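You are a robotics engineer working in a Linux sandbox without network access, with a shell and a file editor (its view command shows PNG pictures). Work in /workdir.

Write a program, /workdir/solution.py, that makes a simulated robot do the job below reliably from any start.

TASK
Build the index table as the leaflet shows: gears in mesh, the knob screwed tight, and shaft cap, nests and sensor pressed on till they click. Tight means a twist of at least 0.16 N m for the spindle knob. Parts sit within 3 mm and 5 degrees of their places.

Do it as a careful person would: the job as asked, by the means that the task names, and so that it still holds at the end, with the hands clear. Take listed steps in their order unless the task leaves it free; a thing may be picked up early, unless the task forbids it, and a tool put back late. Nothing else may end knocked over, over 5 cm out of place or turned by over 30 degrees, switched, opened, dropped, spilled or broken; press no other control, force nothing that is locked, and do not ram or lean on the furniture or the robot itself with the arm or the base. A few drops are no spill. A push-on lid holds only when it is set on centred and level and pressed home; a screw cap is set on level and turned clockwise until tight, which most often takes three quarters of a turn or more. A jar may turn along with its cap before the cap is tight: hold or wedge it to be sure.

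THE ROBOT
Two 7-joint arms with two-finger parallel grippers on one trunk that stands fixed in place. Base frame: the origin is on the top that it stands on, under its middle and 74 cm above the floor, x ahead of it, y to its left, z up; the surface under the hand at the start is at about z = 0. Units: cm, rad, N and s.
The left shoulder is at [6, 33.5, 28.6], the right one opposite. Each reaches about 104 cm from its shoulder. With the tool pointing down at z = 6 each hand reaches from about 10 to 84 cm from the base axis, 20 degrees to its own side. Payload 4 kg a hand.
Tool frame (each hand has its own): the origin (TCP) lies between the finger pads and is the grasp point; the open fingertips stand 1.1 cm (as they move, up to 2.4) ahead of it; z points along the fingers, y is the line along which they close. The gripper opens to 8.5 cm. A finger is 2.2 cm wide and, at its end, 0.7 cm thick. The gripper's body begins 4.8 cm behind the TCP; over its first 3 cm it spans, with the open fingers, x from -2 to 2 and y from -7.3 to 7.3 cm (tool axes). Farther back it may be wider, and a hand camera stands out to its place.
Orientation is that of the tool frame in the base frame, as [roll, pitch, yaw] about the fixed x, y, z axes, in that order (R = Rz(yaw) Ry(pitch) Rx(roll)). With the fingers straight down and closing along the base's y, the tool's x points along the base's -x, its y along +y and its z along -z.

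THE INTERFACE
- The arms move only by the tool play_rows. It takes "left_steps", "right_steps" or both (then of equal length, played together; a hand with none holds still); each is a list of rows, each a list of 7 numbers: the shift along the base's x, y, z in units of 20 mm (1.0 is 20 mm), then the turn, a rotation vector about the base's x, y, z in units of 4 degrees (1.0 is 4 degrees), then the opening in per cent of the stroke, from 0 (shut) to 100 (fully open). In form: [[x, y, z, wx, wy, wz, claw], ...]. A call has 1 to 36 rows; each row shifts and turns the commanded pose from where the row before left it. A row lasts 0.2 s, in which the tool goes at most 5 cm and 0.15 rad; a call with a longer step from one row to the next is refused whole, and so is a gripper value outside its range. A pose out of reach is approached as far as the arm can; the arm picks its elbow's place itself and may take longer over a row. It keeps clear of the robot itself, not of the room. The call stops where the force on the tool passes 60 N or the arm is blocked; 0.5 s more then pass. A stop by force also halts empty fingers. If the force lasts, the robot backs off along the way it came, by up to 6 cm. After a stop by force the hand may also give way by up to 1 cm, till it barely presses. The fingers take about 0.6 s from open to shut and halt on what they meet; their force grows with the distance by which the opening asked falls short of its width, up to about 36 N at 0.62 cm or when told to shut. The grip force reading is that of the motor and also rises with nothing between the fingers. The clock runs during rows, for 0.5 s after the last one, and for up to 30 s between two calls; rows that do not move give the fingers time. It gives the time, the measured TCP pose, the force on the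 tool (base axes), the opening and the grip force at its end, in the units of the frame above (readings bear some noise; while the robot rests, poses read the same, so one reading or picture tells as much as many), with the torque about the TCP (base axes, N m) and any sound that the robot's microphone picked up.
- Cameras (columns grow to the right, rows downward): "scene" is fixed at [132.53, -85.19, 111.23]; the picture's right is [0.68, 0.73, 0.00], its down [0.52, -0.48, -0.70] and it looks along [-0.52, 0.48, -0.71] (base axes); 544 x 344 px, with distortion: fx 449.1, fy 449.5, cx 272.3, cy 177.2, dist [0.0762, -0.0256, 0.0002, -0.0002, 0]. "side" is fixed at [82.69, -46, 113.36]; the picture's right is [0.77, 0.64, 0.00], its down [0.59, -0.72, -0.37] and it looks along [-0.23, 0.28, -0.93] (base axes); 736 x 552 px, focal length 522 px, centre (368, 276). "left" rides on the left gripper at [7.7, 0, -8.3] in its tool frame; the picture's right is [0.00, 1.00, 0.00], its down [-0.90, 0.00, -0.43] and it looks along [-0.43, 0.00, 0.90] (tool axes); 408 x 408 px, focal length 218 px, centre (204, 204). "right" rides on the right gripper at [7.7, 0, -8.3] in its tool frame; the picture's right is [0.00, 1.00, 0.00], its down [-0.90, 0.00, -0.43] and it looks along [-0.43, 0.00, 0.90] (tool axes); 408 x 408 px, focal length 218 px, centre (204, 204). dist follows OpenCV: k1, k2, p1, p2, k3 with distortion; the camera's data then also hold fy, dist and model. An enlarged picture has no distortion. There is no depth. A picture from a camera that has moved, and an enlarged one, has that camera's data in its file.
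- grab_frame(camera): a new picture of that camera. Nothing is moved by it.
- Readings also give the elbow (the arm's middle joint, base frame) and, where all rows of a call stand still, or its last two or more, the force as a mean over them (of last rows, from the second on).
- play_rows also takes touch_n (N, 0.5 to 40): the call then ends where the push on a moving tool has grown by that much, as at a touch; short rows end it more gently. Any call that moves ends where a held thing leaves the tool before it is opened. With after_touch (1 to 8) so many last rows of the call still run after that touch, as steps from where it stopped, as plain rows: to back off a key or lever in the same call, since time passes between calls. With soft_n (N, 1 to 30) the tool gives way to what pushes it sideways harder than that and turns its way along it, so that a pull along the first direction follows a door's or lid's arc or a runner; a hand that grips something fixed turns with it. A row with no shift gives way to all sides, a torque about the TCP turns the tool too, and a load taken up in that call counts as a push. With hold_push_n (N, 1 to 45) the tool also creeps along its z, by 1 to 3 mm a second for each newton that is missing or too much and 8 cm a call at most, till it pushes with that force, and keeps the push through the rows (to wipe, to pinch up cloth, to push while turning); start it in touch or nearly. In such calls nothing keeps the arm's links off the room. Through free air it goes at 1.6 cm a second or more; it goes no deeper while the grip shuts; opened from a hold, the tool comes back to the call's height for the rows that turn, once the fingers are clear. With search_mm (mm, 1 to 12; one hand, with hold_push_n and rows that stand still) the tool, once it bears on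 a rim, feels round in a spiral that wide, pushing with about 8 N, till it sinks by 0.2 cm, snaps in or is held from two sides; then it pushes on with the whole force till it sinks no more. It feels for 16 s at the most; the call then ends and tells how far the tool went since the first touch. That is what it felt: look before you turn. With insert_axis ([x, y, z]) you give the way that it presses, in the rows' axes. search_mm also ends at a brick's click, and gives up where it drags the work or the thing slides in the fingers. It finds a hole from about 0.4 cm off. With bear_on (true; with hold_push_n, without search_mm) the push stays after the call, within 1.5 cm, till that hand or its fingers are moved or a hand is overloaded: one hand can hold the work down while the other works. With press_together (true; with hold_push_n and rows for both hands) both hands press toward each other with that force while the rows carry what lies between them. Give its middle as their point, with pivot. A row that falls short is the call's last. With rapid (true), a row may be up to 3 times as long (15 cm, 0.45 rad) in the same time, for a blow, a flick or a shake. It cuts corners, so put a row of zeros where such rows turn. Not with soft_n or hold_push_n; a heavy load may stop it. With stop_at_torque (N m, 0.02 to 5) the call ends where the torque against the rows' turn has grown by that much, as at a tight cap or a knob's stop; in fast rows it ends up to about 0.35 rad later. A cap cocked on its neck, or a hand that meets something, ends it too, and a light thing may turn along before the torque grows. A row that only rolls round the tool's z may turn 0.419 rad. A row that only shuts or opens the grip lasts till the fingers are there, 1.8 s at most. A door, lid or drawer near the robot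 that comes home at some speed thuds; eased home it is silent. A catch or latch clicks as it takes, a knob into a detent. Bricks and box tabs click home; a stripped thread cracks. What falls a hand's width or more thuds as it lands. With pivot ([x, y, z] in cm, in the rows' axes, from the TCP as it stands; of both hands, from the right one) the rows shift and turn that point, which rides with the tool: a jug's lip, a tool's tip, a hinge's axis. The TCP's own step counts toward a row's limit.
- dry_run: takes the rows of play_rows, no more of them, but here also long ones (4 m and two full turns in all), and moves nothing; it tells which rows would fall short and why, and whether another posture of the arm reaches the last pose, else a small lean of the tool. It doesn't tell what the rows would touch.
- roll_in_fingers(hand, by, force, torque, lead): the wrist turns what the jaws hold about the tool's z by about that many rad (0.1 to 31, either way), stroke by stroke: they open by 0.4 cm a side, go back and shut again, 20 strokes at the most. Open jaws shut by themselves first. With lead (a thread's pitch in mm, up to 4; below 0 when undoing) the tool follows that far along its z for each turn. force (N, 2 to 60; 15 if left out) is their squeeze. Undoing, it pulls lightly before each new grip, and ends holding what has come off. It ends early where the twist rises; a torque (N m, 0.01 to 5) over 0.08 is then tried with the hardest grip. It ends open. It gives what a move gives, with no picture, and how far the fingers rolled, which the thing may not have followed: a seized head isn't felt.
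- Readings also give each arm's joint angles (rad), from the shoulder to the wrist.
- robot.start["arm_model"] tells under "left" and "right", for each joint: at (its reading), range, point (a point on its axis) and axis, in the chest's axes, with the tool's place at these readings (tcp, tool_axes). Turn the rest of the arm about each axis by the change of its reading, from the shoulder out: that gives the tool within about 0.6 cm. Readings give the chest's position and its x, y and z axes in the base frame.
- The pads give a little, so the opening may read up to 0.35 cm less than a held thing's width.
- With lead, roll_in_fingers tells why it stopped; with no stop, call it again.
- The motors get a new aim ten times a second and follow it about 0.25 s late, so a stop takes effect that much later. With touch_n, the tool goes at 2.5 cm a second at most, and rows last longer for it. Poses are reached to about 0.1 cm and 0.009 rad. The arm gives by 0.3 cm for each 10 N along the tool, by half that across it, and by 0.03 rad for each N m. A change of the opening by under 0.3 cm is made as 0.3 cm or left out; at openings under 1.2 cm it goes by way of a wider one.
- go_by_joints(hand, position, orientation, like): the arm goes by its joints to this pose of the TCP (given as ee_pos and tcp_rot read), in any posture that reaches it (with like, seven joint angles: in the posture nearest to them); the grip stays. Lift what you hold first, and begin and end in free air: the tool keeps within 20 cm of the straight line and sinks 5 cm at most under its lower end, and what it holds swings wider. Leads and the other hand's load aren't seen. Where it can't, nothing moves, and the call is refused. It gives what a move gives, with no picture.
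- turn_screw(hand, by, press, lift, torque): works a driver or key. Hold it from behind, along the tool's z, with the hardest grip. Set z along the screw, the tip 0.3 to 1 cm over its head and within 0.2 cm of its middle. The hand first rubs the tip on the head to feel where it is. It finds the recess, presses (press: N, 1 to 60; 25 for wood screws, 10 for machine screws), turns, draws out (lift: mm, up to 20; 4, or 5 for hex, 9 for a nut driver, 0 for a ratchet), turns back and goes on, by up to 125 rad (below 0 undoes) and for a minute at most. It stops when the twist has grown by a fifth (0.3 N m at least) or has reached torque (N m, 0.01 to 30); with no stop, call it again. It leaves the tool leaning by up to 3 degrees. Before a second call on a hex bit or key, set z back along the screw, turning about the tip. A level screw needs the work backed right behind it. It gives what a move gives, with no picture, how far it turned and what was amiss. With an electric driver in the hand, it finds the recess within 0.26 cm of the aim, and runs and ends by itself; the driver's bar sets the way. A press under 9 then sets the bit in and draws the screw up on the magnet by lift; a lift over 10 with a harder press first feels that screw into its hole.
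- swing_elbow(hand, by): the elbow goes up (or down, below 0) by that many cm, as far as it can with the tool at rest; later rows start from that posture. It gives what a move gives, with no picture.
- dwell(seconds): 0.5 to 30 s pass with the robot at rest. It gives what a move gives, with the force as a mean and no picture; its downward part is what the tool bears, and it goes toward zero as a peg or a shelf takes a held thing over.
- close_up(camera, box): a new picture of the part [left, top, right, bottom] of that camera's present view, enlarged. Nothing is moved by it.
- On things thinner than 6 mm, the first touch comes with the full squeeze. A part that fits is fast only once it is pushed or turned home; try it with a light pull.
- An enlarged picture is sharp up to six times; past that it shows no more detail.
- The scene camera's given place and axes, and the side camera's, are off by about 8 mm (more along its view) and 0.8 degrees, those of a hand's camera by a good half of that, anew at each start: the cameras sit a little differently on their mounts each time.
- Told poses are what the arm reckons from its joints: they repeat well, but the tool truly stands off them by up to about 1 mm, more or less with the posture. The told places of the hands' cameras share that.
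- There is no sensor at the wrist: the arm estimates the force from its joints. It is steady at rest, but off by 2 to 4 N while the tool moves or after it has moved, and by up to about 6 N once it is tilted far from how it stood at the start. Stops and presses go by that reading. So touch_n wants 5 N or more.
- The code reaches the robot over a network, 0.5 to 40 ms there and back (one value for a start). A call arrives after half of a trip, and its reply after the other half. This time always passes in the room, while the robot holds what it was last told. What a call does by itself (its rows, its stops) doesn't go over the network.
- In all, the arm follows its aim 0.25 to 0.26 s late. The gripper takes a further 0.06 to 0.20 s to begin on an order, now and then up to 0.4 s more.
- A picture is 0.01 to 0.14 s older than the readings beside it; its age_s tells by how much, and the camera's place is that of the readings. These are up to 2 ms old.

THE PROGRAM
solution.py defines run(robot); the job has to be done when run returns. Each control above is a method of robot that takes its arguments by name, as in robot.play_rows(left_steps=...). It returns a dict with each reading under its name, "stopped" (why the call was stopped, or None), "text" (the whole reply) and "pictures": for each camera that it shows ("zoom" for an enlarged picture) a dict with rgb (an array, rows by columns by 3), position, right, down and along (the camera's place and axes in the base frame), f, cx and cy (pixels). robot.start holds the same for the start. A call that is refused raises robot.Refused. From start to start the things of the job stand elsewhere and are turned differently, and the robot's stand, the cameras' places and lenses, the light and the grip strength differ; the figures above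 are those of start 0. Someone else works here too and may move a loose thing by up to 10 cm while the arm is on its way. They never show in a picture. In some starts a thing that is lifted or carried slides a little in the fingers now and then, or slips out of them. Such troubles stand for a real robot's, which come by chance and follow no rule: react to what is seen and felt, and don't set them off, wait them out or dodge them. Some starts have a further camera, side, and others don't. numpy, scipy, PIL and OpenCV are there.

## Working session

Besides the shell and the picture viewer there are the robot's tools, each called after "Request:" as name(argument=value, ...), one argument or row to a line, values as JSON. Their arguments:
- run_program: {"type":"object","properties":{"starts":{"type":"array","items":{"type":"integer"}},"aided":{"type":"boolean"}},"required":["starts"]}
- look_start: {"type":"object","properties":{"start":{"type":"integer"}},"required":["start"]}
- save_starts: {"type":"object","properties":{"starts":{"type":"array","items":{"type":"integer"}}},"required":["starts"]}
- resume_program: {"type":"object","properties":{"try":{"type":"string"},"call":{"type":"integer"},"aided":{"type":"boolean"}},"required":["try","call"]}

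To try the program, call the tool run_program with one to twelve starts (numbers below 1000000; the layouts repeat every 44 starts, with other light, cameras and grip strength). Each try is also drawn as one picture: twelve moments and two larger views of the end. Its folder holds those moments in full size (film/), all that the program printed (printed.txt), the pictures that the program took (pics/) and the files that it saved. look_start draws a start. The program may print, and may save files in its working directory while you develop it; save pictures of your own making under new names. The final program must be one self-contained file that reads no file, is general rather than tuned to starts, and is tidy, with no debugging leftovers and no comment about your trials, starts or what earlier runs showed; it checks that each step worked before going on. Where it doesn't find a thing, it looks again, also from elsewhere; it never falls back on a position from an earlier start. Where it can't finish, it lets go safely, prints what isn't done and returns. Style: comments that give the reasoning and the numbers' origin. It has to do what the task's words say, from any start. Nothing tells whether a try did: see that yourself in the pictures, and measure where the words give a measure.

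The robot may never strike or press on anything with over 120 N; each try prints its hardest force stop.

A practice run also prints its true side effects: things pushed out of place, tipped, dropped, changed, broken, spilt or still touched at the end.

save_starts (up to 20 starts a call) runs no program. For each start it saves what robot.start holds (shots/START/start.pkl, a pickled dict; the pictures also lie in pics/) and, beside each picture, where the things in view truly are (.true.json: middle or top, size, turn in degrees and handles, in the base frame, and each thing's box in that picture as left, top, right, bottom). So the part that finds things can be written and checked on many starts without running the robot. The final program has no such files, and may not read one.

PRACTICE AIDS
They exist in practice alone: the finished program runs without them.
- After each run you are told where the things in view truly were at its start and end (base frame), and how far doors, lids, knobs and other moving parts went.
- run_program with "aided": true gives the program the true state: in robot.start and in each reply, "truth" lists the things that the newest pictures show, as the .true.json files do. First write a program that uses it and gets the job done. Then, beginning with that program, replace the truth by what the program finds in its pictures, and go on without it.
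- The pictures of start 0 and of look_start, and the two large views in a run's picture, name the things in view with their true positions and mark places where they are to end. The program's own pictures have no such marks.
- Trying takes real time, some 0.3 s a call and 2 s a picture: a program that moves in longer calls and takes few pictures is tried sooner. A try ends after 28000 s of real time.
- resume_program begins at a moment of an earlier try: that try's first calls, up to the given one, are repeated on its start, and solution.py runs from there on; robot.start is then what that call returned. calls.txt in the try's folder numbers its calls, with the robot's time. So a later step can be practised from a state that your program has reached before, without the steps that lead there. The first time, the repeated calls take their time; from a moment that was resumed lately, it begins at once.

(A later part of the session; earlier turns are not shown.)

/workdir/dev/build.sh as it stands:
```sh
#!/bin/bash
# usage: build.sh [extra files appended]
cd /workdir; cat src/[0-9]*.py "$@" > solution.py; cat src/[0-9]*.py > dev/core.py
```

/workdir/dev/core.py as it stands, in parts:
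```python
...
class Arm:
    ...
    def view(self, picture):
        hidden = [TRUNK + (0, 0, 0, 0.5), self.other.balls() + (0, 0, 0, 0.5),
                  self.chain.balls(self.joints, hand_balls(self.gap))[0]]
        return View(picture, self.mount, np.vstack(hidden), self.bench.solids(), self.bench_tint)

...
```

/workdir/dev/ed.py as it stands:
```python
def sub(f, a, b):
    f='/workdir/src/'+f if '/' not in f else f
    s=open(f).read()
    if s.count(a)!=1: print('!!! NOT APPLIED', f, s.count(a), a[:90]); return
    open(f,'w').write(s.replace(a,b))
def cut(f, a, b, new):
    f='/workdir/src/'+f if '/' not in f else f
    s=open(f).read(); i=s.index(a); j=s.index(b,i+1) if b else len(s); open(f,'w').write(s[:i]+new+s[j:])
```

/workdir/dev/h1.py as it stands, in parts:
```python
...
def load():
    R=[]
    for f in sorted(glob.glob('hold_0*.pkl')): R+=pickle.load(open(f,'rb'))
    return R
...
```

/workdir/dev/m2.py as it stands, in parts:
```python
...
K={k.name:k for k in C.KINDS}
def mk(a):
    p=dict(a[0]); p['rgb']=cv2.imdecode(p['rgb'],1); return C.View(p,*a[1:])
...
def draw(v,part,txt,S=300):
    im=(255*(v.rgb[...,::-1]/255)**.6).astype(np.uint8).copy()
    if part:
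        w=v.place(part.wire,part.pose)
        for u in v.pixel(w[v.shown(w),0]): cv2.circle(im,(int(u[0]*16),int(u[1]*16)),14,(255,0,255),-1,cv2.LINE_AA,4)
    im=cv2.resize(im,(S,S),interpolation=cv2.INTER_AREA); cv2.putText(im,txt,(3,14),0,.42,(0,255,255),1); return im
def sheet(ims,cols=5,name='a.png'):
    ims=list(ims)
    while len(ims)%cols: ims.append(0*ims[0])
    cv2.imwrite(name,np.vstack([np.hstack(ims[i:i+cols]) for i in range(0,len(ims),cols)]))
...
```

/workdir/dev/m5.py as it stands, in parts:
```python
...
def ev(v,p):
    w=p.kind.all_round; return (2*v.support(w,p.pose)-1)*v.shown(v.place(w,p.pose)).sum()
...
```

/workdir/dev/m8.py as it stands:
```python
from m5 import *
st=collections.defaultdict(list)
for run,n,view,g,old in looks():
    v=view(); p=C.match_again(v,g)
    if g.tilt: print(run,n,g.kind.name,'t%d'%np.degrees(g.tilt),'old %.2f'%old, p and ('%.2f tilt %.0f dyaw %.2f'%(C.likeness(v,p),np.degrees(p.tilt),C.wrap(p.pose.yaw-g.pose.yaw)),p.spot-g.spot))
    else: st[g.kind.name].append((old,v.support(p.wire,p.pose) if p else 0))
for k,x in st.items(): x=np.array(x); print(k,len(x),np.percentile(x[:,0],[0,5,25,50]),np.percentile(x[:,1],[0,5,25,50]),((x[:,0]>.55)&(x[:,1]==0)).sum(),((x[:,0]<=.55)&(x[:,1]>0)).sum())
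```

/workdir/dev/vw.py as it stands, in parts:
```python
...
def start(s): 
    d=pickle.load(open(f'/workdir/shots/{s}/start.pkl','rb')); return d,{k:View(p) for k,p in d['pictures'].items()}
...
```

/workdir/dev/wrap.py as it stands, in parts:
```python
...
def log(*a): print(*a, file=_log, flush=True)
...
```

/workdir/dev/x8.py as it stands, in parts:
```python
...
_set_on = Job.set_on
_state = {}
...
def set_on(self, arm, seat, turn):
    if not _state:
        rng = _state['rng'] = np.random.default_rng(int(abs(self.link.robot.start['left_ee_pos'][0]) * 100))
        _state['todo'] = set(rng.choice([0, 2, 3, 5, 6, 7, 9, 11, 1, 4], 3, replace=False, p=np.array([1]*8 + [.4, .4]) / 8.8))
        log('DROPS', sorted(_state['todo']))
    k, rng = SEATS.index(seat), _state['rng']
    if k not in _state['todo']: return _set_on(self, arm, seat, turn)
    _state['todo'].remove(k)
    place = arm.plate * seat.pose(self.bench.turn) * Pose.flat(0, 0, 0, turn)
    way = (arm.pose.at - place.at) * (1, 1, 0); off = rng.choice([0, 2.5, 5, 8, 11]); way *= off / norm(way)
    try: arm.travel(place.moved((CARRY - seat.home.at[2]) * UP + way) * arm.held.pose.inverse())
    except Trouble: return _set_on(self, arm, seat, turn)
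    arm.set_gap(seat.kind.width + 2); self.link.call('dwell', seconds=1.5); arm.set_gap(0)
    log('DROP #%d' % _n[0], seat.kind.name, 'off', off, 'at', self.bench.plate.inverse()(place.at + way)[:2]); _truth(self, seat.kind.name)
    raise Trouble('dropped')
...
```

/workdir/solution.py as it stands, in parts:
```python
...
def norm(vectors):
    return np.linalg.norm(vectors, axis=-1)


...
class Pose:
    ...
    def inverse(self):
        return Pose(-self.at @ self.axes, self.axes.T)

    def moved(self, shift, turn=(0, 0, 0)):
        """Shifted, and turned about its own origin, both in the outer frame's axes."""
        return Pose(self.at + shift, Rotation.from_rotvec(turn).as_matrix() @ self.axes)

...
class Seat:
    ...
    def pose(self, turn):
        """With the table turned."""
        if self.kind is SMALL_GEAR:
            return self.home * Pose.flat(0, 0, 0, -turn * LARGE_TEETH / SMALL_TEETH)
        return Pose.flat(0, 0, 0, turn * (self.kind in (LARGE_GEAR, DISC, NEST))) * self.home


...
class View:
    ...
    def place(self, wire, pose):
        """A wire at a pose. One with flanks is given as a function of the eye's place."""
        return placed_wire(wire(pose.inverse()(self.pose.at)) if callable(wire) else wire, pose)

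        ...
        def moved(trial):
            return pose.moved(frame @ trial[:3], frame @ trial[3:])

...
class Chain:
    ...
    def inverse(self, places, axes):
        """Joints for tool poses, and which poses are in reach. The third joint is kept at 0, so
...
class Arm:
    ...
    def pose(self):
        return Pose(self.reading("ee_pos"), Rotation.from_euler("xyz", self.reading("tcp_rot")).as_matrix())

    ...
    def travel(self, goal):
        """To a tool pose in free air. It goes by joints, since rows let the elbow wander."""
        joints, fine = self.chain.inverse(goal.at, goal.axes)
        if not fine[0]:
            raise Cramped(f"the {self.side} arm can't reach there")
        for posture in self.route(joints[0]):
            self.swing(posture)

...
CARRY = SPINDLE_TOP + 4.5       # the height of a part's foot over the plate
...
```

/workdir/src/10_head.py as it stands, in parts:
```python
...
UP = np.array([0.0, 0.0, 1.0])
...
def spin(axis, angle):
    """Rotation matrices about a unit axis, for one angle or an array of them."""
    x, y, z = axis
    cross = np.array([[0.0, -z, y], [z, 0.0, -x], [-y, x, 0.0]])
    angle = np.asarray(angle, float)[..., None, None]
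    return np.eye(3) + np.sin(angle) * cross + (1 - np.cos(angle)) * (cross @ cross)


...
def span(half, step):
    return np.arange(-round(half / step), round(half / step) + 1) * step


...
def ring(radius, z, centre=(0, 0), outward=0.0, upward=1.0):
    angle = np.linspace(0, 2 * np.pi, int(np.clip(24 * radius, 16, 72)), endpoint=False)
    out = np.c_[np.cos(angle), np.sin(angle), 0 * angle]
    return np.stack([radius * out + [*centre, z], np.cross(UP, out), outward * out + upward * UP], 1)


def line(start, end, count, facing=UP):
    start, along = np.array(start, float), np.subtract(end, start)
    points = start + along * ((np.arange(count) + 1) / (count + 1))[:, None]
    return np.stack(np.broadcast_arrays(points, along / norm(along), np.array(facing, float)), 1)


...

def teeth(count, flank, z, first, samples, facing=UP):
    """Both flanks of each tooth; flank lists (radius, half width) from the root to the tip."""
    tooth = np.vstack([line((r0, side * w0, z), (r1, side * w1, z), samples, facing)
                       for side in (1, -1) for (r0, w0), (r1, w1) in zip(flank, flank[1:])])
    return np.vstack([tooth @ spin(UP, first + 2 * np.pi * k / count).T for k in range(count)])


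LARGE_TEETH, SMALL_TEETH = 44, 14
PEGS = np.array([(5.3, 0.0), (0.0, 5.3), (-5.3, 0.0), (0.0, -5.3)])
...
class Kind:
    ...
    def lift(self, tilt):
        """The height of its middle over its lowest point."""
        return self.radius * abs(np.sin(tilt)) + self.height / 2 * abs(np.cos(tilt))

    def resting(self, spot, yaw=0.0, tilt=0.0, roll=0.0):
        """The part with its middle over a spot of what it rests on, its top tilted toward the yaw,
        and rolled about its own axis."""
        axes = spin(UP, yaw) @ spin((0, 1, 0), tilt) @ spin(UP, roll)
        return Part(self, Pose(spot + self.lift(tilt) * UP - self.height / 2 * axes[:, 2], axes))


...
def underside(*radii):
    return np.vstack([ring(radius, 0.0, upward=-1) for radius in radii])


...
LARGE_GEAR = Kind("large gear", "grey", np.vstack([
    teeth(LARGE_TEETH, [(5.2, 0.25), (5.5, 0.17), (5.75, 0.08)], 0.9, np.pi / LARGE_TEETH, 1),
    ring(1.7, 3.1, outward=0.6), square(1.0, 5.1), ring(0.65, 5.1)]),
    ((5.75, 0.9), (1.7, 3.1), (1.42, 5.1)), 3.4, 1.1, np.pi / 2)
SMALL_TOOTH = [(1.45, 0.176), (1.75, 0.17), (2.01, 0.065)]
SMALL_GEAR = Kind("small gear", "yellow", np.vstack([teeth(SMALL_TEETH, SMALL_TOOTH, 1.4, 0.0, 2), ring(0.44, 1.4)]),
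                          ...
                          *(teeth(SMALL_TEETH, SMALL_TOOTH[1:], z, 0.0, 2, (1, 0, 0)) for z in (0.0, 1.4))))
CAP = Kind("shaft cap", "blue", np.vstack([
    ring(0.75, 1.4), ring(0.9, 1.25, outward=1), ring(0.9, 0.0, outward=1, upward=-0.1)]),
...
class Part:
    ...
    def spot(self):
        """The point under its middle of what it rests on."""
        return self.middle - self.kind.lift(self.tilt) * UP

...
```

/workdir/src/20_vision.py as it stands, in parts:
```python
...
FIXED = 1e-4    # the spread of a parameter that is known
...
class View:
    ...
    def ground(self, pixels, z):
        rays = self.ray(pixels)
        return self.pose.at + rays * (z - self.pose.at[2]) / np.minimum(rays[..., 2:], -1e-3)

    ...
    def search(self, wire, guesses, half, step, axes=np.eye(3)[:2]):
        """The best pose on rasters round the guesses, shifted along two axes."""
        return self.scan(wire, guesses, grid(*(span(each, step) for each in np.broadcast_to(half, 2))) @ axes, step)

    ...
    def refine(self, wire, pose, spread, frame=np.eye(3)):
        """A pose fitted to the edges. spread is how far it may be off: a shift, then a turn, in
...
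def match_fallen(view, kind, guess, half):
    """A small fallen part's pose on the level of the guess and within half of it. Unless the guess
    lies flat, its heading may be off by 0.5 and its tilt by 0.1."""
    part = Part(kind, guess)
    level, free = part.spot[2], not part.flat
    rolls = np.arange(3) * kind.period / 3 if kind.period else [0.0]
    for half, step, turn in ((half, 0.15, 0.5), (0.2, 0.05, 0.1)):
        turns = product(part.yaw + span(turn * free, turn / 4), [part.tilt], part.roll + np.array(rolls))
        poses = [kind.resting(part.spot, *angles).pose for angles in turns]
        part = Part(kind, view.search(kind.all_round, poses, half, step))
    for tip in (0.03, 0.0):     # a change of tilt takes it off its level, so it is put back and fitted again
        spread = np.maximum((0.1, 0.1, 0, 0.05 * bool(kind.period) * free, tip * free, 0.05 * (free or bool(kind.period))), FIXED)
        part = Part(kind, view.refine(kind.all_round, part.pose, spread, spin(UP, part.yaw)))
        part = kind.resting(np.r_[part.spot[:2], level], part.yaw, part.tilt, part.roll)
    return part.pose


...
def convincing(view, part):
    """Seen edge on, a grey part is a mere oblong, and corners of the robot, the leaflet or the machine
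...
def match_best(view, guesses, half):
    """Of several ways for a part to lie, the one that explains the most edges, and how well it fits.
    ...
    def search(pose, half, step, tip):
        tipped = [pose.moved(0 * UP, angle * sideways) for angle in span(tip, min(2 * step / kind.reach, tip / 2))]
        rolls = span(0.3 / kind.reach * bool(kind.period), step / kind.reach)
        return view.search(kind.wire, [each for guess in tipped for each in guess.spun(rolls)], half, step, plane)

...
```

```bash
cd /workdir; PYTHONPATH=dev python - <<'E'
from ed import *
H,V,L,J='10_head.py','20_vision.py','50_look.py','60_job.py'
cut(V,'''    rolls = np.arange(3) * kind.period / 3 if''','''        part = Part(kind, view.refine(kind.all_round, part.pose, spread''','''    for half, step, turn, roll in ((half, 0.15, 0.5, kind.period / 3), (0.2, 0.05, 0.1, kind.period / 9)):
        turns = product(part.yaw + span(turn * free, turn / 4), [part.tilt], part.roll + np.unique((-roll, 0, roll)))
        poses = [kind.resting(part.spot, *angles).pose for angles in turns]
        part = Part(kind, view.search(kind.all_round, poses, half, step))
    for tip in (0.03, 0.0):     # a change of tilt takes it off its level, so it is put back and fitted again
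        spread = np.maximum((0.1, 0.1, 0, 0.05 * free, tip * free, 0.05), FIXED)
''')
E
dev/build.sh dev/wrap.py; python dev/undef.py dev/core.py | tail -3
cat > dev/n1.py <<'E'
"""n1.py k n runs.. : identify offline (the wanted kind, all ways)"""
from m5 import *
import time
k,n=int(sys.argv[1]),int(sys.argv[2]); out=[]; i=0
for run in sys.argv[3:]:
  for r in pickle.load(open('ids/%s.pkl'%run,'rb')):
    if r['what']!='id' or not r['wanted']: continue
    kind=K[r['wanted']]
    if kind.colour!=r['colour'] or not 0.9*kind.radius<r['width']<4*kind.radius+3: continue
    i+=1
    if i%n!=k: continue
    v=mk(r['close']); t=time.time()
    gs=[kind.resting(ground(r,kind.lift(t_) if t_ else 0.8*kind.body[0][1])*(1,1,0),y,t_) for y,t_ in ([(0,0),(0,.2)] if kind.wide else C.WAYS)]
    p,fit=C.match_best(v,gs,1+.3*(kind.radius+kind.height))
    name='%s:%d'%(r['run'][9:],r['n'])
    print(name,kind.name,'fit %.2f ev %.0f tilt %.0f yaw %.0f conv %d'%(fit,ev(v,p),np.degrees(p.tilt),np.degrees(p.yaw),C.convincing(v,p)),p.middle,'z %.2f'%p.spot[2],'%.1fs'%(time.time()-t),flush=True)
    out.append(draw(v,p,'%s %.2f t%.0f'%(name,fit,np.degrees(p.tilt)),260))
sheet(out[:30],6,'a%d.png'%k)
E
cd dev; export OMP_NUM_THREADS=1; sleep 200; cat /tmp/m1a.txt /tmp/m1b.txt | grep ^023; timeout 300 python n1.py 0 1 023_start159 023_start163
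```

```text
unused globals ['run']
unused methods []
long []
023_start159 53
023_start163 49
023_start162 226
159:87 bearing fit 1.00 ev 136 tilt 0 yaw 0 conv 1 [ 54.35 -19.18   0.5 ] z 0.00 45.7s
159:217 index disc fit 0.84 ev 147 tilt 19 yaw 171 conv 1 [40.58 -3.11  3.44] z -0.13 4.3s
159:220 index disc fit 0.86 ev 157 tilt 19 yaw 171 conv 1 [40.66 -3.08  3.55] z 0.04 4.5s
159:224 index disc fit 0.82 ev 139 tilt 19 yaw 172 conv 1 [40.61 -3.01  3.41] z -0.13 4.3s
159:227 index disc fit 0.70 ev 45 tilt 19 yaw 172 conv 1 [40.63 -3.05  3.4 ] z -0.14 2.5s
159:232 index disc fit 0.79 ev 125 tilt 19 yaw 171 conv 1 [40.55 -3.17  3.4 ] z -0.11 5.3s
159:246 index disc fit 0.74 ev 71 tilt 15 yaw 163 conv 1 [40.61 -3.1   3.32] z 0.33 4.7s
159:250 index disc fit 0.99 ev 200 tilt 19 yaw 171 conv 1 [40.73 -3.12  3.25] z -0.30 4.7s
159:274 index disc fit 0.78 ev 123 tilt 19 yaw 171 conv 1 [40.59 -3.11  3.44] z -0.11 4.2s
159:277 index disc fit 0.74 ev 105 tilt 19 yaw 171 conv 1 [40.61 -3.02  3.49] z -0.07 4.6s
159:280 index disc fit 0.80 ev 129 tilt 19 yaw 172 conv 1 [40.59 -3.03  3.45] z -0.08 4.3s
159:283 index disc fit 0.22 ev -68 tilt 0 yaw 39 conv 1 [39.22 -3.52  1.15] z 0.00 3.0s
159:286 index disc fit 0.88 ev 87 tilt 19 yaw 172 conv 1 [40.62 -3.05  3.55] z -0.01 3.8s
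159:290 index disc fit 0.88 ev 158 tilt 19 yaw 171 conv 1 [40.57 -3.07  3.4 ] z -0.15 3.6s
159:298 index disc fit 0.94 ev 139 tilt 19 yaw 171 conv 1 [40.65 -3.07  3.46] z -0.05 3.6s
159:304 index disc fit 0.51 ev 1 tilt 4 yaw -56 conv 1 [40.24 -2.7   1.19] z -0.49 3.2s
159:311 index disc fit 0.95 ev 184 tilt 19 yaw 172 conv 1 [40.64 -3.07  3.45] z -0.10 4.5s
159:314 index disc fit 0.80 ev 123 tilt 19 yaw 171 conv 1 [40.5  -3.07  3.43] z -0.10 4.7s
163:60 bearing fit 0.92 ev 114 tilt 0 yaw -0 conv 1 [15.42 15.25  0.5 ] z 0.00 33.5s
163:157 index disc fit 0.85 ev 151 tilt 18 yaw 79 conv 1 [32.13 34.81  3.38] z -0.09 5.0s
163:160 index disc fit 0.84 ev 147 tilt 18 yaw 79 conv 1 [32.22 34.77  3.33] z -0.14 3.9s
163:164 index disc fit 0.78 ev 121 tilt 19 yaw 79 conv 1 [32.17 34.78  3.43] z -0.08 4.8s
163:169 index disc fit 0.87 ev 82 tilt 19 yaw 79 conv 1 [32.14 34.75  3.34] z -0.14 3.0s
163:176 index disc fit 0.86 ev 126 tilt 18 yaw 79 conv 1 [32.08 34.82  3.25] z -0.21 3.5s
163:186 index disc fit 0.80 ev 131 tilt 18 yaw 79 conv 1 [32.1  34.91  3.19] z -0.25 3.4s
163:194 index disc fit 0.30 ev -42 tilt 0 yaw 0 conv 1 [32.45 35.76  1.15] z -0.00 3.3s
163:208 index disc fit 0.85 ev 151 tilt 18 yaw 79 conv 1 [32.15 34.81  3.39] z -0.08 4.6s
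163:213 index disc fit 0.89 ev 171 tilt 18 yaw 79 conv 1 [32.17 34.76  3.42] z -0.05 4.1s
163:217 index disc fit 0.91 ev 177 tilt 19 yaw 80 conv 1 [32.13 34.75  3.33] z -0.18 4.1s
163:223 index disc fit 0.43 ev -26 tilt 35 yaw 86 conv 1 [31.93 35.42  3.53] z -1.69 4.9s
163:227 index disc fit 0.32 ev -37 tilt 0 yaw 14 conv 1 [31.36 35.28  1.15] z -0.00 3.4s
163:234 index disc fit 0.91 ev 161 tilt 19 yaw 79 conv 1 [32.17 34.74  3.36] z -0.11 2.8s
163:237 index disc fit 0.88 ev 165 tilt 18 yaw 79 conv 1 [32.19 34.74  3.28] z -0.18 4.5s
163:241 index disc fit 0.39 ev -39 tilt 13 yaw 103 conv 1 [32.21 34.36  2.36] z -0.44 3.8s
163:244 index disc fit 0.86 ev 52 tilt 18 yaw 80 conv 1 [32.38 34.79  3.1 ] z -0.34 3.5s
163:248 index disc fit 0.92 ev 176 tilt 19 yaw 79 conv 1 [32.07 34.73  3.24] z -0.25 4.0s
```

```bash
cd /workdir/dev; export OMP_NUM_THREADS=1; sleep 240; cat /tmp/m1a.txt /tmp/m1b.txt | grep ^023; ps aux | grep m1.py | head -3
```

```text
023_start161 174
023_start159 53
023_start163 49
023_start162 226
023_start158 39
023_start155 70
agent     9309  0.0  0.0   4320  2644 ?        S    09:24   0:00 grep m1.py
```

```bash
cd /workdir/dev; export OMP_NUM_THREADS=1; timeout 570 python n1.py 0 2 023_start161
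```

```text
161:130 small gear fit 0.32 ev -24 tilt 89 yaw -123 conv 1 [27.13  5.33  2.01] z 0.00 81.9s
161:139 small gear fit 0.91 ev 162 tilt 29 yaw 114 conv 1 [27.48  6.15  1.59] z -0.00 81.5s
161:157 small gear fit 0.76 ev 100 tilt 30 yaw 116 conv 1 [27.66  6.24  1.6 ] z 0.00 77.5s
161:190 small gear fit 0.86 ev 101 tilt 30 yaw 115 conv 1 [27.61  6.19  1.61] z 0.00 50.3s
161:216 small gear fit 0.84 ev 132 tilt 30 yaw 116 conv 1 [27.66  6.22  1.59] z -0.00 53.3s
161:231 small gear fit 0.77 ev 110 tilt 30 yaw 116 conv 1 [27.6   6.17  1.6 ] z -0.00 46.7s
161:244 small gear fit 0.89 ev 154 tilt 30 yaw 115 conv 1 [27.53  6.16  1.6 ] z -0.00 42.5s
161:273 small gear fit 0.93 ev 162 tilt 30 yaw 116 conv 1 [27.72  6.23  1.6 ] z 0.00 44.0s
161:293 small gear fit 0.87 ev 146 tilt 30 yaw 116 conv 1 [27.69  6.15  1.6 ] z -0.00 45.9s
161:309 small gear fit 0.85 ev 136 tilt 29 yaw 115 conv 1 [27.65  6.21  1.59] z 0.00 45.2s
```

```bash
cd /workdir/dev; export OMP_NUM_THREADS=1; cat /tmp/m1a.txt | grep ^023; timeout 400 python n1.py 0 1 023_start153 > /tmp/n153.txt & cd /workdir/dev;  OMP_NUM_THREADS=1 timeout 400 python n1.py 0 1 023_start164; wait; cat /tmp/n153.txt
```

```text
023_start161 174
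023_start153 45
023_start164 49
164:86 large gear fit 0.92 ev 224 tilt 19 yaw -90 conv 1 [29.94  5.56  4.16] z -0.14 2.1s
164:89 large gear fit 0.92 ev 224 tilt 19 yaw -90 conv 1 [29.84  5.57  4.11] z -0.19 2.0s
164:96 large gear fit 0.92 ev 220 tilt 19 yaw -90 conv 1 [29.9   5.55  4.29] z -0.01 2.0s
164:101 large gear fit 0.27 ev -87 tilt 0 yaw 24 conv 1 [29.94  5.85  2.55] z 0.00 1.6s
164:105 large gear fit 0.95 ev 238 tilt 19 yaw -90 conv 1 [29.92  5.59  4.15] z -0.14 2.0s
164:109 large gear fit 0.94 ev 222 tilt 19 yaw -90 conv 1 [29.95  5.72  4.36] z 0.06 1.8s
164:112 large gear fit 0.96 ev 137 tilt 19 yaw -91 conv 1 [29.87  5.5   4.18] z -0.09 1.8s
164:115 large gear fit 0.64 ev 4 tilt 44 yaw -137 conv 0 [25.81  5.26  1.87] z -3.97 1.7s
164:118 large gear fit 0.89 ev 153 tilt 19 yaw -91 conv 1 [30.01  5.5   4.27] z -0.05 1.9s
164:127 large gear fit 0.93 ev 228 tilt 19 yaw -90 conv 1 [29.97  5.61  4.34] z 0.04 2.0s
164:139 large gear fit 0.91 ev 218 tilt 19 yaw -90 conv 1 [29.92  5.56  4.18] z -0.12 2.0s
164:142 large gear fit 0.96 ev 244 tilt 19 yaw -90 conv 1 [29.99  5.55  4.2 ] z -0.09 2.0s
164:150 large gear fit 0.55 ev 23 tilt 23 yaw -52 conv 0 [29.92  6.36  2.22] z -2.40 2.1s
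164:154 large gear fit 0.56 ev 33 tilt 20 yaw -84 conv 0 [29.86  5.54  4.19] z -0.15 1.9s
164:157 large gear fit 0.94 ev 188 tilt 19 yaw -90 conv 1 [29.9   5.77  4.44] z 0.14 1.8s
164:164 large gear fit 0.95 ev 238 tilt 19 yaw -90 conv 1 [29.92  5.51  4.07] z -0.22 2.0s
164:168 large gear fit 0.95 ev 238 tilt 19 yaw -90 conv 1 [29.94  5.54  4.06] z -0.24 1.9s
164:172 large gear fit 0.94 ev 232 tilt 19 yaw -90 conv 1 [29.98  5.56  4.17] z -0.12 2.0s
164:177 large gear fit 0.94 ev 230 tilt 19 yaw -90 conv 1 [29.92  5.58  4.09] z -0.20 2.0s
164:180 large gear fit 0.89 ev 206 tilt 19 yaw -91 conv 1 [29.91  5.55  4.17] z -0.13 1.9s
164:183 large gear fit 0.89 ev 206 tilt 19 yaw -90 conv 1 [29.92  5.6   4.12] z -0.18 2.0s
153:109 small gear fit 0.72 ev 30 tilt 90 yaw 136 conv 1 [23.68 23.95  2.  ] z 0.00 39.9s
153:119 small gear fit 0.82 ev 44 tilt 90 yaw 136 conv 1 [23.33 23.53  2.  ] z 0.00 61.4s
153:140 small gear fit 0.59 ev 12 tilt 93 yaw 137 conv 1 [24.47 24.68  2.04] z 0.00 53.7s
```

```bash
cd /workdir; PYTHONPATH=dev python - <<'E'
from ed import *
H,V,L,J='10_head.py','20_vision.py','50_look.py','60_job.py'
E
cat > dev/n2.py <<'E'
from m5 import *
import dataclasses,time
G=C.SMALL_GEAR
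def tips(n,facing,r=2.01,w=0.065):
    t=np.vstack([C.line((r,s*w,0),(r,s*w,1.4),n,facing) for s in (1,-1)])
    return np.vstack([t@C.spin(C.UP,2*np.pi*k/14).T for k in range(14)])
variants={'base':G,'tips':dataclasses.replace(G,hidden=G.hidden+(tips(2,(1,0,0)),))}
ims=[]
for run,ns,ways,true in (('023_start153',None,[(np.radians(y),np.radians(t)) for y in (120,300) for t in (78.5,90,101.5)],(23.7,23.9,2)),('023_start161',(139,157,190,231,273,323),[(np.radians(120),np.radians(t)) for t in (21,33)],(27.62,6.19,1.6))):
  for r in pickle.load(open('ids/%s.pkl'%run,'rb')):
    if r['what']=='top' or ns and r['n'] not in ns: continue
    if r['what']=='id' and (r['colour']!='yellow' or r['wanted']!='small gear'): continue
    if r['what']=='look' and (r['guess'][0]!='small gear' or r['guess'][2][2,2]>.99): continue
    v=mk(r['close'])
    for name,kind in variants.items():
        gs=[kind.resting(ground(r,kind.lift(t_))*(1,1,0) if r['what']=='id' else np.array(true)*(1,1,0)+(.3,-.2,0),y,t_) for y,t_ in ways]
        p,fit=C.match_best(v,gs,2)
        print(run[9:],r['n'],name,'fit %.2f ev %.0f tilt %.0f yaw %.0f'%(fit,ev(v,p),np.degrees(p.tilt),np.degrees(p.yaw)),p.middle-true,flush=True)
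        if not ns: ims.append(draw(v,p,name,400))
sheet(ims,4)
E
cd dev; OMP_NUM_THREADS=1 python n2.py
```

```text
153 109 base fit 0.72 ev 30 tilt 90 yaw 136 [-0.02  0.05  0.  ]
153 109 tips fit 0.64 ev 26 tilt 91 yaw 136 [-0.02  0.05  0.01]
153 119 base fit 0.82 ev 44 tilt 90 yaw 136 [-0.37 -0.37  0.  ]
153 119 tips fit 0.65 ev 28 tilt 90 yaw -44 [-0.03  0.01  0.  ]
153 140 base fit 0.59 ev 12 tilt 93 yaw 137 [0.77 0.78 0.04]
153 140 tips fit 0.67 ev 32 tilt 91 yaw 137 [0.03 0.09 0.01]
153 147 base fit 0.29 ev -82 tilt 80 yaw -47 [0.53 1.72 0.09]
153 147 tips fit 0.92 ev 184 tilt 90 yaw 137 [-0.04  0.06  0.  ]
161 139 base fit 0.91 ev 160 tilt 29 yaw 114 [-0.14 -0.04 -0.02]
161 139 tips fit 0.86 ev 160 tilt 29 yaw 114 [-0.14 -0.04 -0.02]
161 157 base fit 0.75 ev 98 tilt 30 yaw 116 [ 0.03  0.06 -0.01]
161 157 tips fit 0.73 ev 102 tilt 30 yaw 116 [ 0.04  0.06 -0.  ]
161 190 base fit 0.85 ev 99 tilt 29 yaw 115 [-0.01  0.01 -0.01]
161 190 tips fit 0.84 ev 109 tilt 29 yaw 115 [-0.01  0.01 -0.01]
161 231 base fit 0.76 ev 108 tilt 30 yaw 116 [-0.02 -0.02 -0.01]
161 231 tips fit 0.76 ev 122 tilt 30 yaw 116 [-0.02 -0.02 -0.01]
161 273 base fit 0.93 ev 162 tilt 30 yaw 116 [ 0.1   0.04 -0.  ]
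161 273 tips fit 0.92 ev 176 tilt 30 yaw 116 [ 0.1   0.04 -0.  ]
161 323 base fit 0.93 ev 126 tilt 30 yaw 117 [0.09 0.05 0.01]
161 323 tips fit 0.89 ev 116 tilt 29 yaw 118 [ 0.1   0.05 -0.01]
```

View /workdir/dev/a.png

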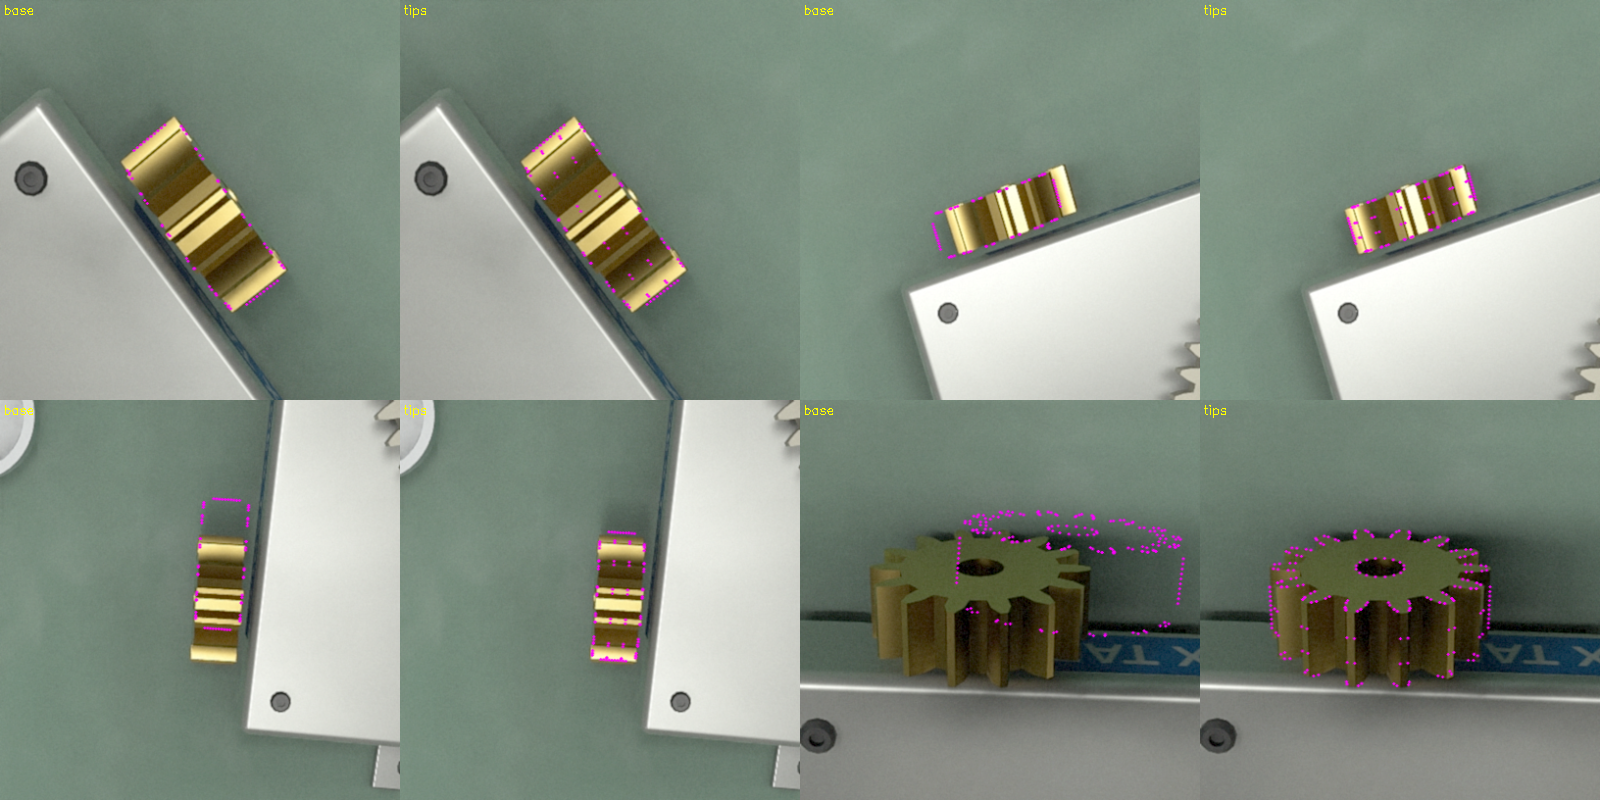

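```bash
cd /workdir; PYTHONPATH=dev python - <<'E'
from ed import *
H,V,L,J='10_head.py','20_vision.py','50_look.py','60_job.py'
cut(H,'def teeth(','LARGE_TEETH, SMALL_TEETH','''def tooth(flank, z, samples, facing=UP):
    """Both flanks of a tooth on the x axis; flank lists (radius, half width) from the root to the tip."""
    return np.vstack([line((r0, side * w0, z), (r1, side * w1, z), samples, facing)
                      for side in (1, -1) for (r0, w0), (r1, w1) in zip(flank, flank[1:])])


def repeated(count, *wires, first=0.0):
    """So many copies of the wires round the z axis."""
    return np.vstack([wire @ spin(UP, first + 2 * np.pi * k / count).T for k in range(count) for wire in wires])


''')
sub(H,'''    teeth(LARGE_TEETH, [(5.2, 0.25), (5.5, 0.17), (5.75, 0.08)], 0.9, np.pi / LARGE_TEETH, 1),''','''    repeated(LARGE_TEETH, tooth([(5.2, 0.25), (5.5, 0.17), (5.75, 0.08)], 0.9, 1), first=np.pi / LARGE_TEETH),''')
cut(H,'SMALL_TOOTH = ','CAP = Kind(','''SMALL_FLANK = [(1.45, 0.176), (1.75, 0.17), (2.01, 0.065)]
SMALL_GEAR = Kind("small gear", "yellow", np.vstack([
    repeated(SMALL_TEETH, tooth(SMALL_FLANK, 1.4, 2)), ring(0.44, 1.4)]),
    ((2.0, 1.4),), 4.0, 0.0, 2 * np.pi / SMALL_TEETH, hidden=(underside(0.44), repeated(
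        SMALL_TEETH, tooth(SMALL_FLANK, 0.0, 2, -UP), *(tooth(SMALL_FLANK[1:], z, 2, (1, 0, 0)) for z in (0.0, 1.4)),
        *(line((2.01, y, 0.0), (2.01, y, 1.4), 2, (1, 0, 0)) for y in (0.065, -0.065)))))
''')
E
dev/build.sh dev/wrap.py; python dev/undef.py dev/core.py | tail -3; cd dev; export OMP_NUM_THREADS=1; sed -i 's/p.pose.yaw-g.pose.yaw/p.yaw-g.yaw/' m8.py; (timeout 560 python m8.py > /tmp/m8.txt 2>&1 &) ; timeout 560 python m9.py 0 1 023_start162; cat /tmp/m8.txt
```

```text
unused globals ['run']
unused methods []
long []
162 161 shaft cap z0.8 old 0 new 0  1s
162 162 shaft cap z1.8 old 0 new 0  1s
162 163 shaft cap z1.1 old 0 new 0  0s
162 164 shaft cap z1.9 old 0 new 0  0s
162 165 shaft cap z4.6 old 0 new 0  0s
162 166 shaft cap z4.0 old 0 new 0  0s
162 166 shaft cap z4.9 old 0 new 0  1s
162 167 shaft cap z5.2 old 0 new 0 0.93 c52 t33 [7.3  0.31 6.28] conv 1 20s
162 168 shaft cap z3.0 old 0 new 0 0.56 c8 t33 [6.37 2.48 4.08] conv 1 | 0.33 c-23 t147 [6.36 2.48 4.07] conv 1 11s
162 172 shaft cap z0.8 old 0 new 0  1s
162 173 shaft cap z1.8 old 0 new 0  1s
162 174 shaft cap z1.1 old 0 new 0  0s
162 175 shaft cap z1.9 old 0 new 0  0s
162 176 shaft cap z4.6 old 0 new 0  0s
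162 177 shaft cap z4.0 old 0 new 0  0s
```

```bash
sleep 120; cat /tmp/m8.txt; ps aux | grep m8.py | head -2
```

```text
119 309 nest t180 old 0.80 ('0.79 tilt 180 dyaw -0.00', array([-0.02, -0.01,  0.  ]))
123 154 shaft cap t180 old 0.74 ('0.74 tilt 180 dyaw 0.00', array([-0.08,  0.04,  0.  ]))
123 170 shaft cap t90 old 0.94 ('0.97 tilt 90 dyaw 0.07', array([0.06, 0.03, 0.  ]))
126 503 position sensor t89 old 0.72 ('0.74 tilt 90 dyaw 0.00', array([ 0.1 , -0.03,  0.  ]))
131 187 shaft cap t90 old 0.91 ('0.91 tilt 90 dyaw -0.00', array([-0.04,  0.08,  0.  ]))
144 341 nest t180 old 0.81 ('0.89 tilt 0 dyaw 3.14', array([0.02, 0.05, 0.  ]))
144 357 nest t90 old 0.00 None
146 354 position sensor t89 old 0.42 ('0.54 tilt 91 dyaw -0.00', array([-0.06, -0.06,  0.  ]))
146 366 position sensor t89 old 0.32 ('0.53 tilt 93 dyaw 0.01', array([-0.03, -0.08,  0.  ]))
146 378 position sensor t89 old 0.39 ('0.45 tilt 91 dyaw 0.00', array([ 0.  , -0.07,  0.  ]))
146 390 position sensor t89 old 0.34 ('0.47 tilt 91 dyaw -0.01', array([-0.02, -0.08,  0.  ]))
146 402 position sensor t89 old 0.44 ('0.55 tilt 91 dyaw -0.00', array([-0.04, -0.09,  0.  ]))
146 416 position sensor t90 old 0.40 ('0.47 tilt 91 dyaw 0.01', array([-0.02, -0.08,  0.  ]))
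146 437 position sensor t89 old 0.32 None
146 451 position sensor t90 old 0.53 ('0.52 tilt 91 dyaw 0.01', array([-0.  , -0.02,  0.  ]))
146 467 position sensor t90 old 0.89 ('0.84 tilt 90 dyaw -0.00', array([0.09, 0.08, 0.  ]))
153 147 small gear t92 old 0.60 ('0.92 tilt 90 dyaw -0.01', array([-0.37, -0.32,  0.  ]))
155 287 nest t79 old 0.61 ('0.61 tilt 79 dyaw -0.01', array([ 0.11, -0.01,  0.  ]))
155 400 nest t90 old 0.64 None
155 405 nest t80 old 0.75 ('0.65 tilt 79 dyaw -0.00', array([-0.04, -0.02,  0.  ]))
158 329 nest t173 old 0.82 ('0.83 tilt 180 dyaw 0.74', array([-0.04, -0.1 ,  0.  ]))
158 334 nest t180 old 0.78 ('0.78 tilt 180 dyaw 0.03', array([0.01, 0.  , 0.  ]))
158 349 nest t90 old 0.00 None
161 149 small gear t33 old 0.00 None
161 224 small gear t180 old 0.00 None
161 270 small gear t13 old 0.00 None
161 306 small gear t180 old 0.00 None
161 323 small gear t29 old 0.00 None
161 334 small gear t33 old 0.50 ('0.70 tilt 30 dyaw -0.28', array([-0.11, -0.11,  0.  ]))
161 343 small gear t156 old 0.47 None
161 352 small gear t32 old 0.45 ('0.82 tilt 29 dyaw -0.02', array([-0.24,  0.12,  0.  ]))
161 361 small gear t148 old 0.53 ('0.72 tilt 151 dyaw 0.04', array([0.14, 0.06, 0.  ]))
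161 378 small gear t90 old 0.58 ('0.85 tilt 90 dyaw 0.01', array([-0.12, -0.19,  0.  ]))
161 387 small gear t90 old 0.50 ('0.84 tilt 90 dyaw 0.02', array([0.14, 0.02, 0.  ]))
u1 59 shaft cap t90 old 0.91 ('0.85 tilt 89 dyaw -0.05', array([-0.09, -0.07,  0.  ]))
u1 101 position sensor t90 old 0.66 ('0.79 tilt 90 dyaw -0.00', array([-0.03, -0.18,  0.  ]))
u1 117 collar t90 old 0.95 ('0.94 tilt 90 dyaw 0.00', array([0.08, 0.06, 0.  ]))
u1 192 shaft cap t90 old 0.85 ('0.85 tilt 90 dyaw -0.01', array([0.15, 0.08, 0.  ]))
u1 259 collar t90 old 0.91 ('0.93 tilt 90 dyaw -0.00', array([-0.13,  0.2 ,  0.  ]))
u1 489 position sensor t90 old 0.56 ('0.56 tilt 91 dyaw 0.00', array([0.1 , 0.07, 0.  ]))
u26 59 shaft cap t90 old 0.60 ('0.83 tilt 86 dyaw 0.00', array([0.09, 0.18, 0.  ]))
u26 64 shaft cap t89 old 0.69 ('0.84 tilt 86 dyaw -0.00', array([ 0.03, -0.01,  0.  ]))
u26 76 shaft cap t180 old 0.93 ('0.86 tilt 180 dyaw -0.00', array([0.06, 0.01, 0.  ]))
u26 91 spindle knob t90 old 0.61 ('0.71 tilt 90 dyaw 0.00', array([0.07, 0.05, 0.  ]))
u26 106 nest t90 old 0.82 ('0.86 tilt 90 dyaw 0.00', array([0.1 , 0.16, 0.  ]))
u26 111 nest t89 old 0.58 ('0.78 tilt 90 dyaw 0.00', array([0.01, 0.02, 0.  ]))
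u26 123 nest t180 old 0.92 ('0.91 tilt 180 dyaw -0.00', array([0.11, 0.1 , 0.  ]))
u26 139 position sensor t90 old 0.73 ('0.75 tilt 91 dyaw 0.02', array([-0.03,  0.03,  0.  ]))
u26 156 bearing t90 old 0.86 ('0.86 tilt 90 dyaw 0.01', array([ 0.05, -0.37,  0.  ]))
u26 160 bearing t89 old 0.78 ('0.86 tilt 90 dyaw 0.00', array([0.03, 0.05, 0.  ]))
u26 170 bearing t180 old 0.98 ('0.99 tilt 180 dyaw -0.00', array([0.07, 0.14, 0.  ]))
u26 243 shaft cap t180 old 0.74 ('0.81 tilt 180 dyaw 0.00', array([-0.03, -0.07,  0.  ]))
u26 259 shaft cap t90 old 0.79 ('0.85 tilt 90 dyaw 0.03', array([0.07, 0.05, 0.  ]))
u3 61 shaft cap t90 old 0.63 ('0.93 tilt 86 dyaw -0.01', array([0.01, 0.22, 0.  ]))
u3 76 spindle knob t90 old 0.59 ('0.65 tilt 90 dyaw -0.01', array([-0.06, -0.08,  0.  ]))
u3 93 nest t90 old 0.86 ('0.85 tilt 90 dyaw 0.01', array([-0.13,  0.07,  0.  ]))
u3 108 position sensor t90 old 0.73 ('0.70 tilt 90 dyaw 0.00', array([-0.05, -0.01,  0.  ]))
u3 124 bearing t90 old 0.80 ('0.83 tilt 90 dyaw 3.13', array([ 0.1 , -0.18,  0.  ]))
u3 130 bearing t89 old 0.38 None
u3 148 bearing t89 old 0.33 None
u3 174 bearing t89 old 0.68 ('0.84 tilt 90 dyaw 0.01', array([ 0.07, -0.04,  0.  ]))
u3 243 shaft cap t89 old 0.67 ('0.89 tilt 86 dyaw 0.00', array([-0.09,  0.06, -0.  ]))
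u3 311 spindle knob t90 old 0.69 ('0.71 tilt 90 dyaw 0.01', array([ 0.06, -0.14,  0.  ]))
u3 426 nest t90 old 0.72 ('0.81 tilt 90 dyaw -0.00', array([0.08, 0.06, 0.  ]))
u3 469 position sensor t89 old 0.76 ('0.87 tilt 91 dyaw 0.00', array([-0.08,  0.06,  0.  ]))
u8 73 shaft cap t90 old 0.93 ('0.97 tilt 90 dyaw -0.00', array([0.01, 0.03, 0.  ]))
u8 89 spindle knob t90 old 0.45 ('0.63 tilt 90 dyaw -0.00', array([ 0.37, -0.01,  0.  ]))
u8 105 nest t90 old 0.26 ('0.89 tilt 79 dyaw 0.02', array([0.38, 0.64, 0.  ]))
u8 120 position sensor t90 old 0.54 ('0.76 tilt 90 dyaw -0.01', array([-0.15, -0.18,  0.  ]))
u8 136 bearing t90 old 0.00 ('0.60 tilt 90 dyaw 0.01', array([-0.  ,  0.14,  0.  ]))
u8 158 bearing t89 old 0.42 ('0.60 tilt 90 dyaw -0.00', array([0.01, 0.09, 0.  ]))
u8 182 bearing t90 old 0.00 None
bearing 64 [0.8  0.86 0.93 0.99] [0.8  0.86 0.93 0.99] 0 0
large gear 60 [0.78 0.79 0.9  0.92] [0.78 0.79 0.9  0.92] 0 0
small gear 75 [0.29 0.3  0.94 0.98] [0.   0.   0.94 0.98] 0 0
shaft cap 53 [0.8  0.87 0.91 0.98] [0.8  0.86 0.91 0.98] 0 0
index disc 35 [0.74 0.75 0.79 0.82] [0.74 0.75 0.79 0.82] 0 0
collar 39 [0.87 0.94 0.98 1.  ] [0.87 0.94 0.98 1.  ] 0 0
spindle knob 36 [0.63 0.73 0.81 0.88] [0.63 0.74 0.81 0.88] 0 0
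nest 168 [0.   0.8  0.87 0.91] [0.   0.8  0.87 0.91] 0 0
position sensor 47 [0.   0.   0.78 0.87] [0.66 0.73 0.82 0.88] 0 4
agent     9527  0.0  0.0   4320  2644 ?        S    09:41   0:00 grep m8.py
```

```bash
cd /workdir/dev; python - <<'E'
import pickle
seeds=[int(abs(pickle.load(open('../runs/023_start%d/log.pkl'%s,'rb'))[2]['left_ee_pos'][0])*100) for s in (153,159,161,162,163,164)]
s=open('x8.py').read()
s=s.replace("        log('DROPS'","        _state['old'] = int(abs(self.link.robot.start['left_ee_pos'][0]) * 100) in %r\n        if not _state['old']: _state['todo'] = set(rng.choice([0, 2, 3, 5, 6, 7, 9, 11, 1, 4], 3, replace=False))\n        log('DROPS'"%seeds)
s=s.replace("""    try: arm.travel(place.moved((CARRY - seat.home.at[2]) * UP + way) * arm.held.pose.inverse())
    except Trouble: return _set_on(self, arm, seat, turn)
""","""    goals = [place.moved((CARRY - seat.home.at[2]) * UP + way) * arm.held.pose.inverse()]
    if not _state['old']:
        for p in sorted(self.bench.loose, key=lambda p: -norm(p.spot - arm.pose.at)):
            a = rng.uniform(0, 7); d = rng.uniform(0.3, 0.9) * (p.kind.radius + seat.kind.radius) * np.array([np.cos(a), np.sin(a), 0])
            goals.insert(0, Pose(p.spot + d + (0, 0, arm.pose.at[2] + rng.uniform(0, 6)), arm.pose.axes))
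    for goal in goals:
        try: arm.travel(goal); way = goal.at - place.at; break
        except Trouble: pass
    else: return _set_on(self, arm, seat, turn)
""")
open('x8.py','w').write(s)
E
cd ..; dev/build.sh dev/wrap.py dev/x8.py; python -c "import ast;ast.parse(open('solution.py').read())"
```

```text
(no output)
```

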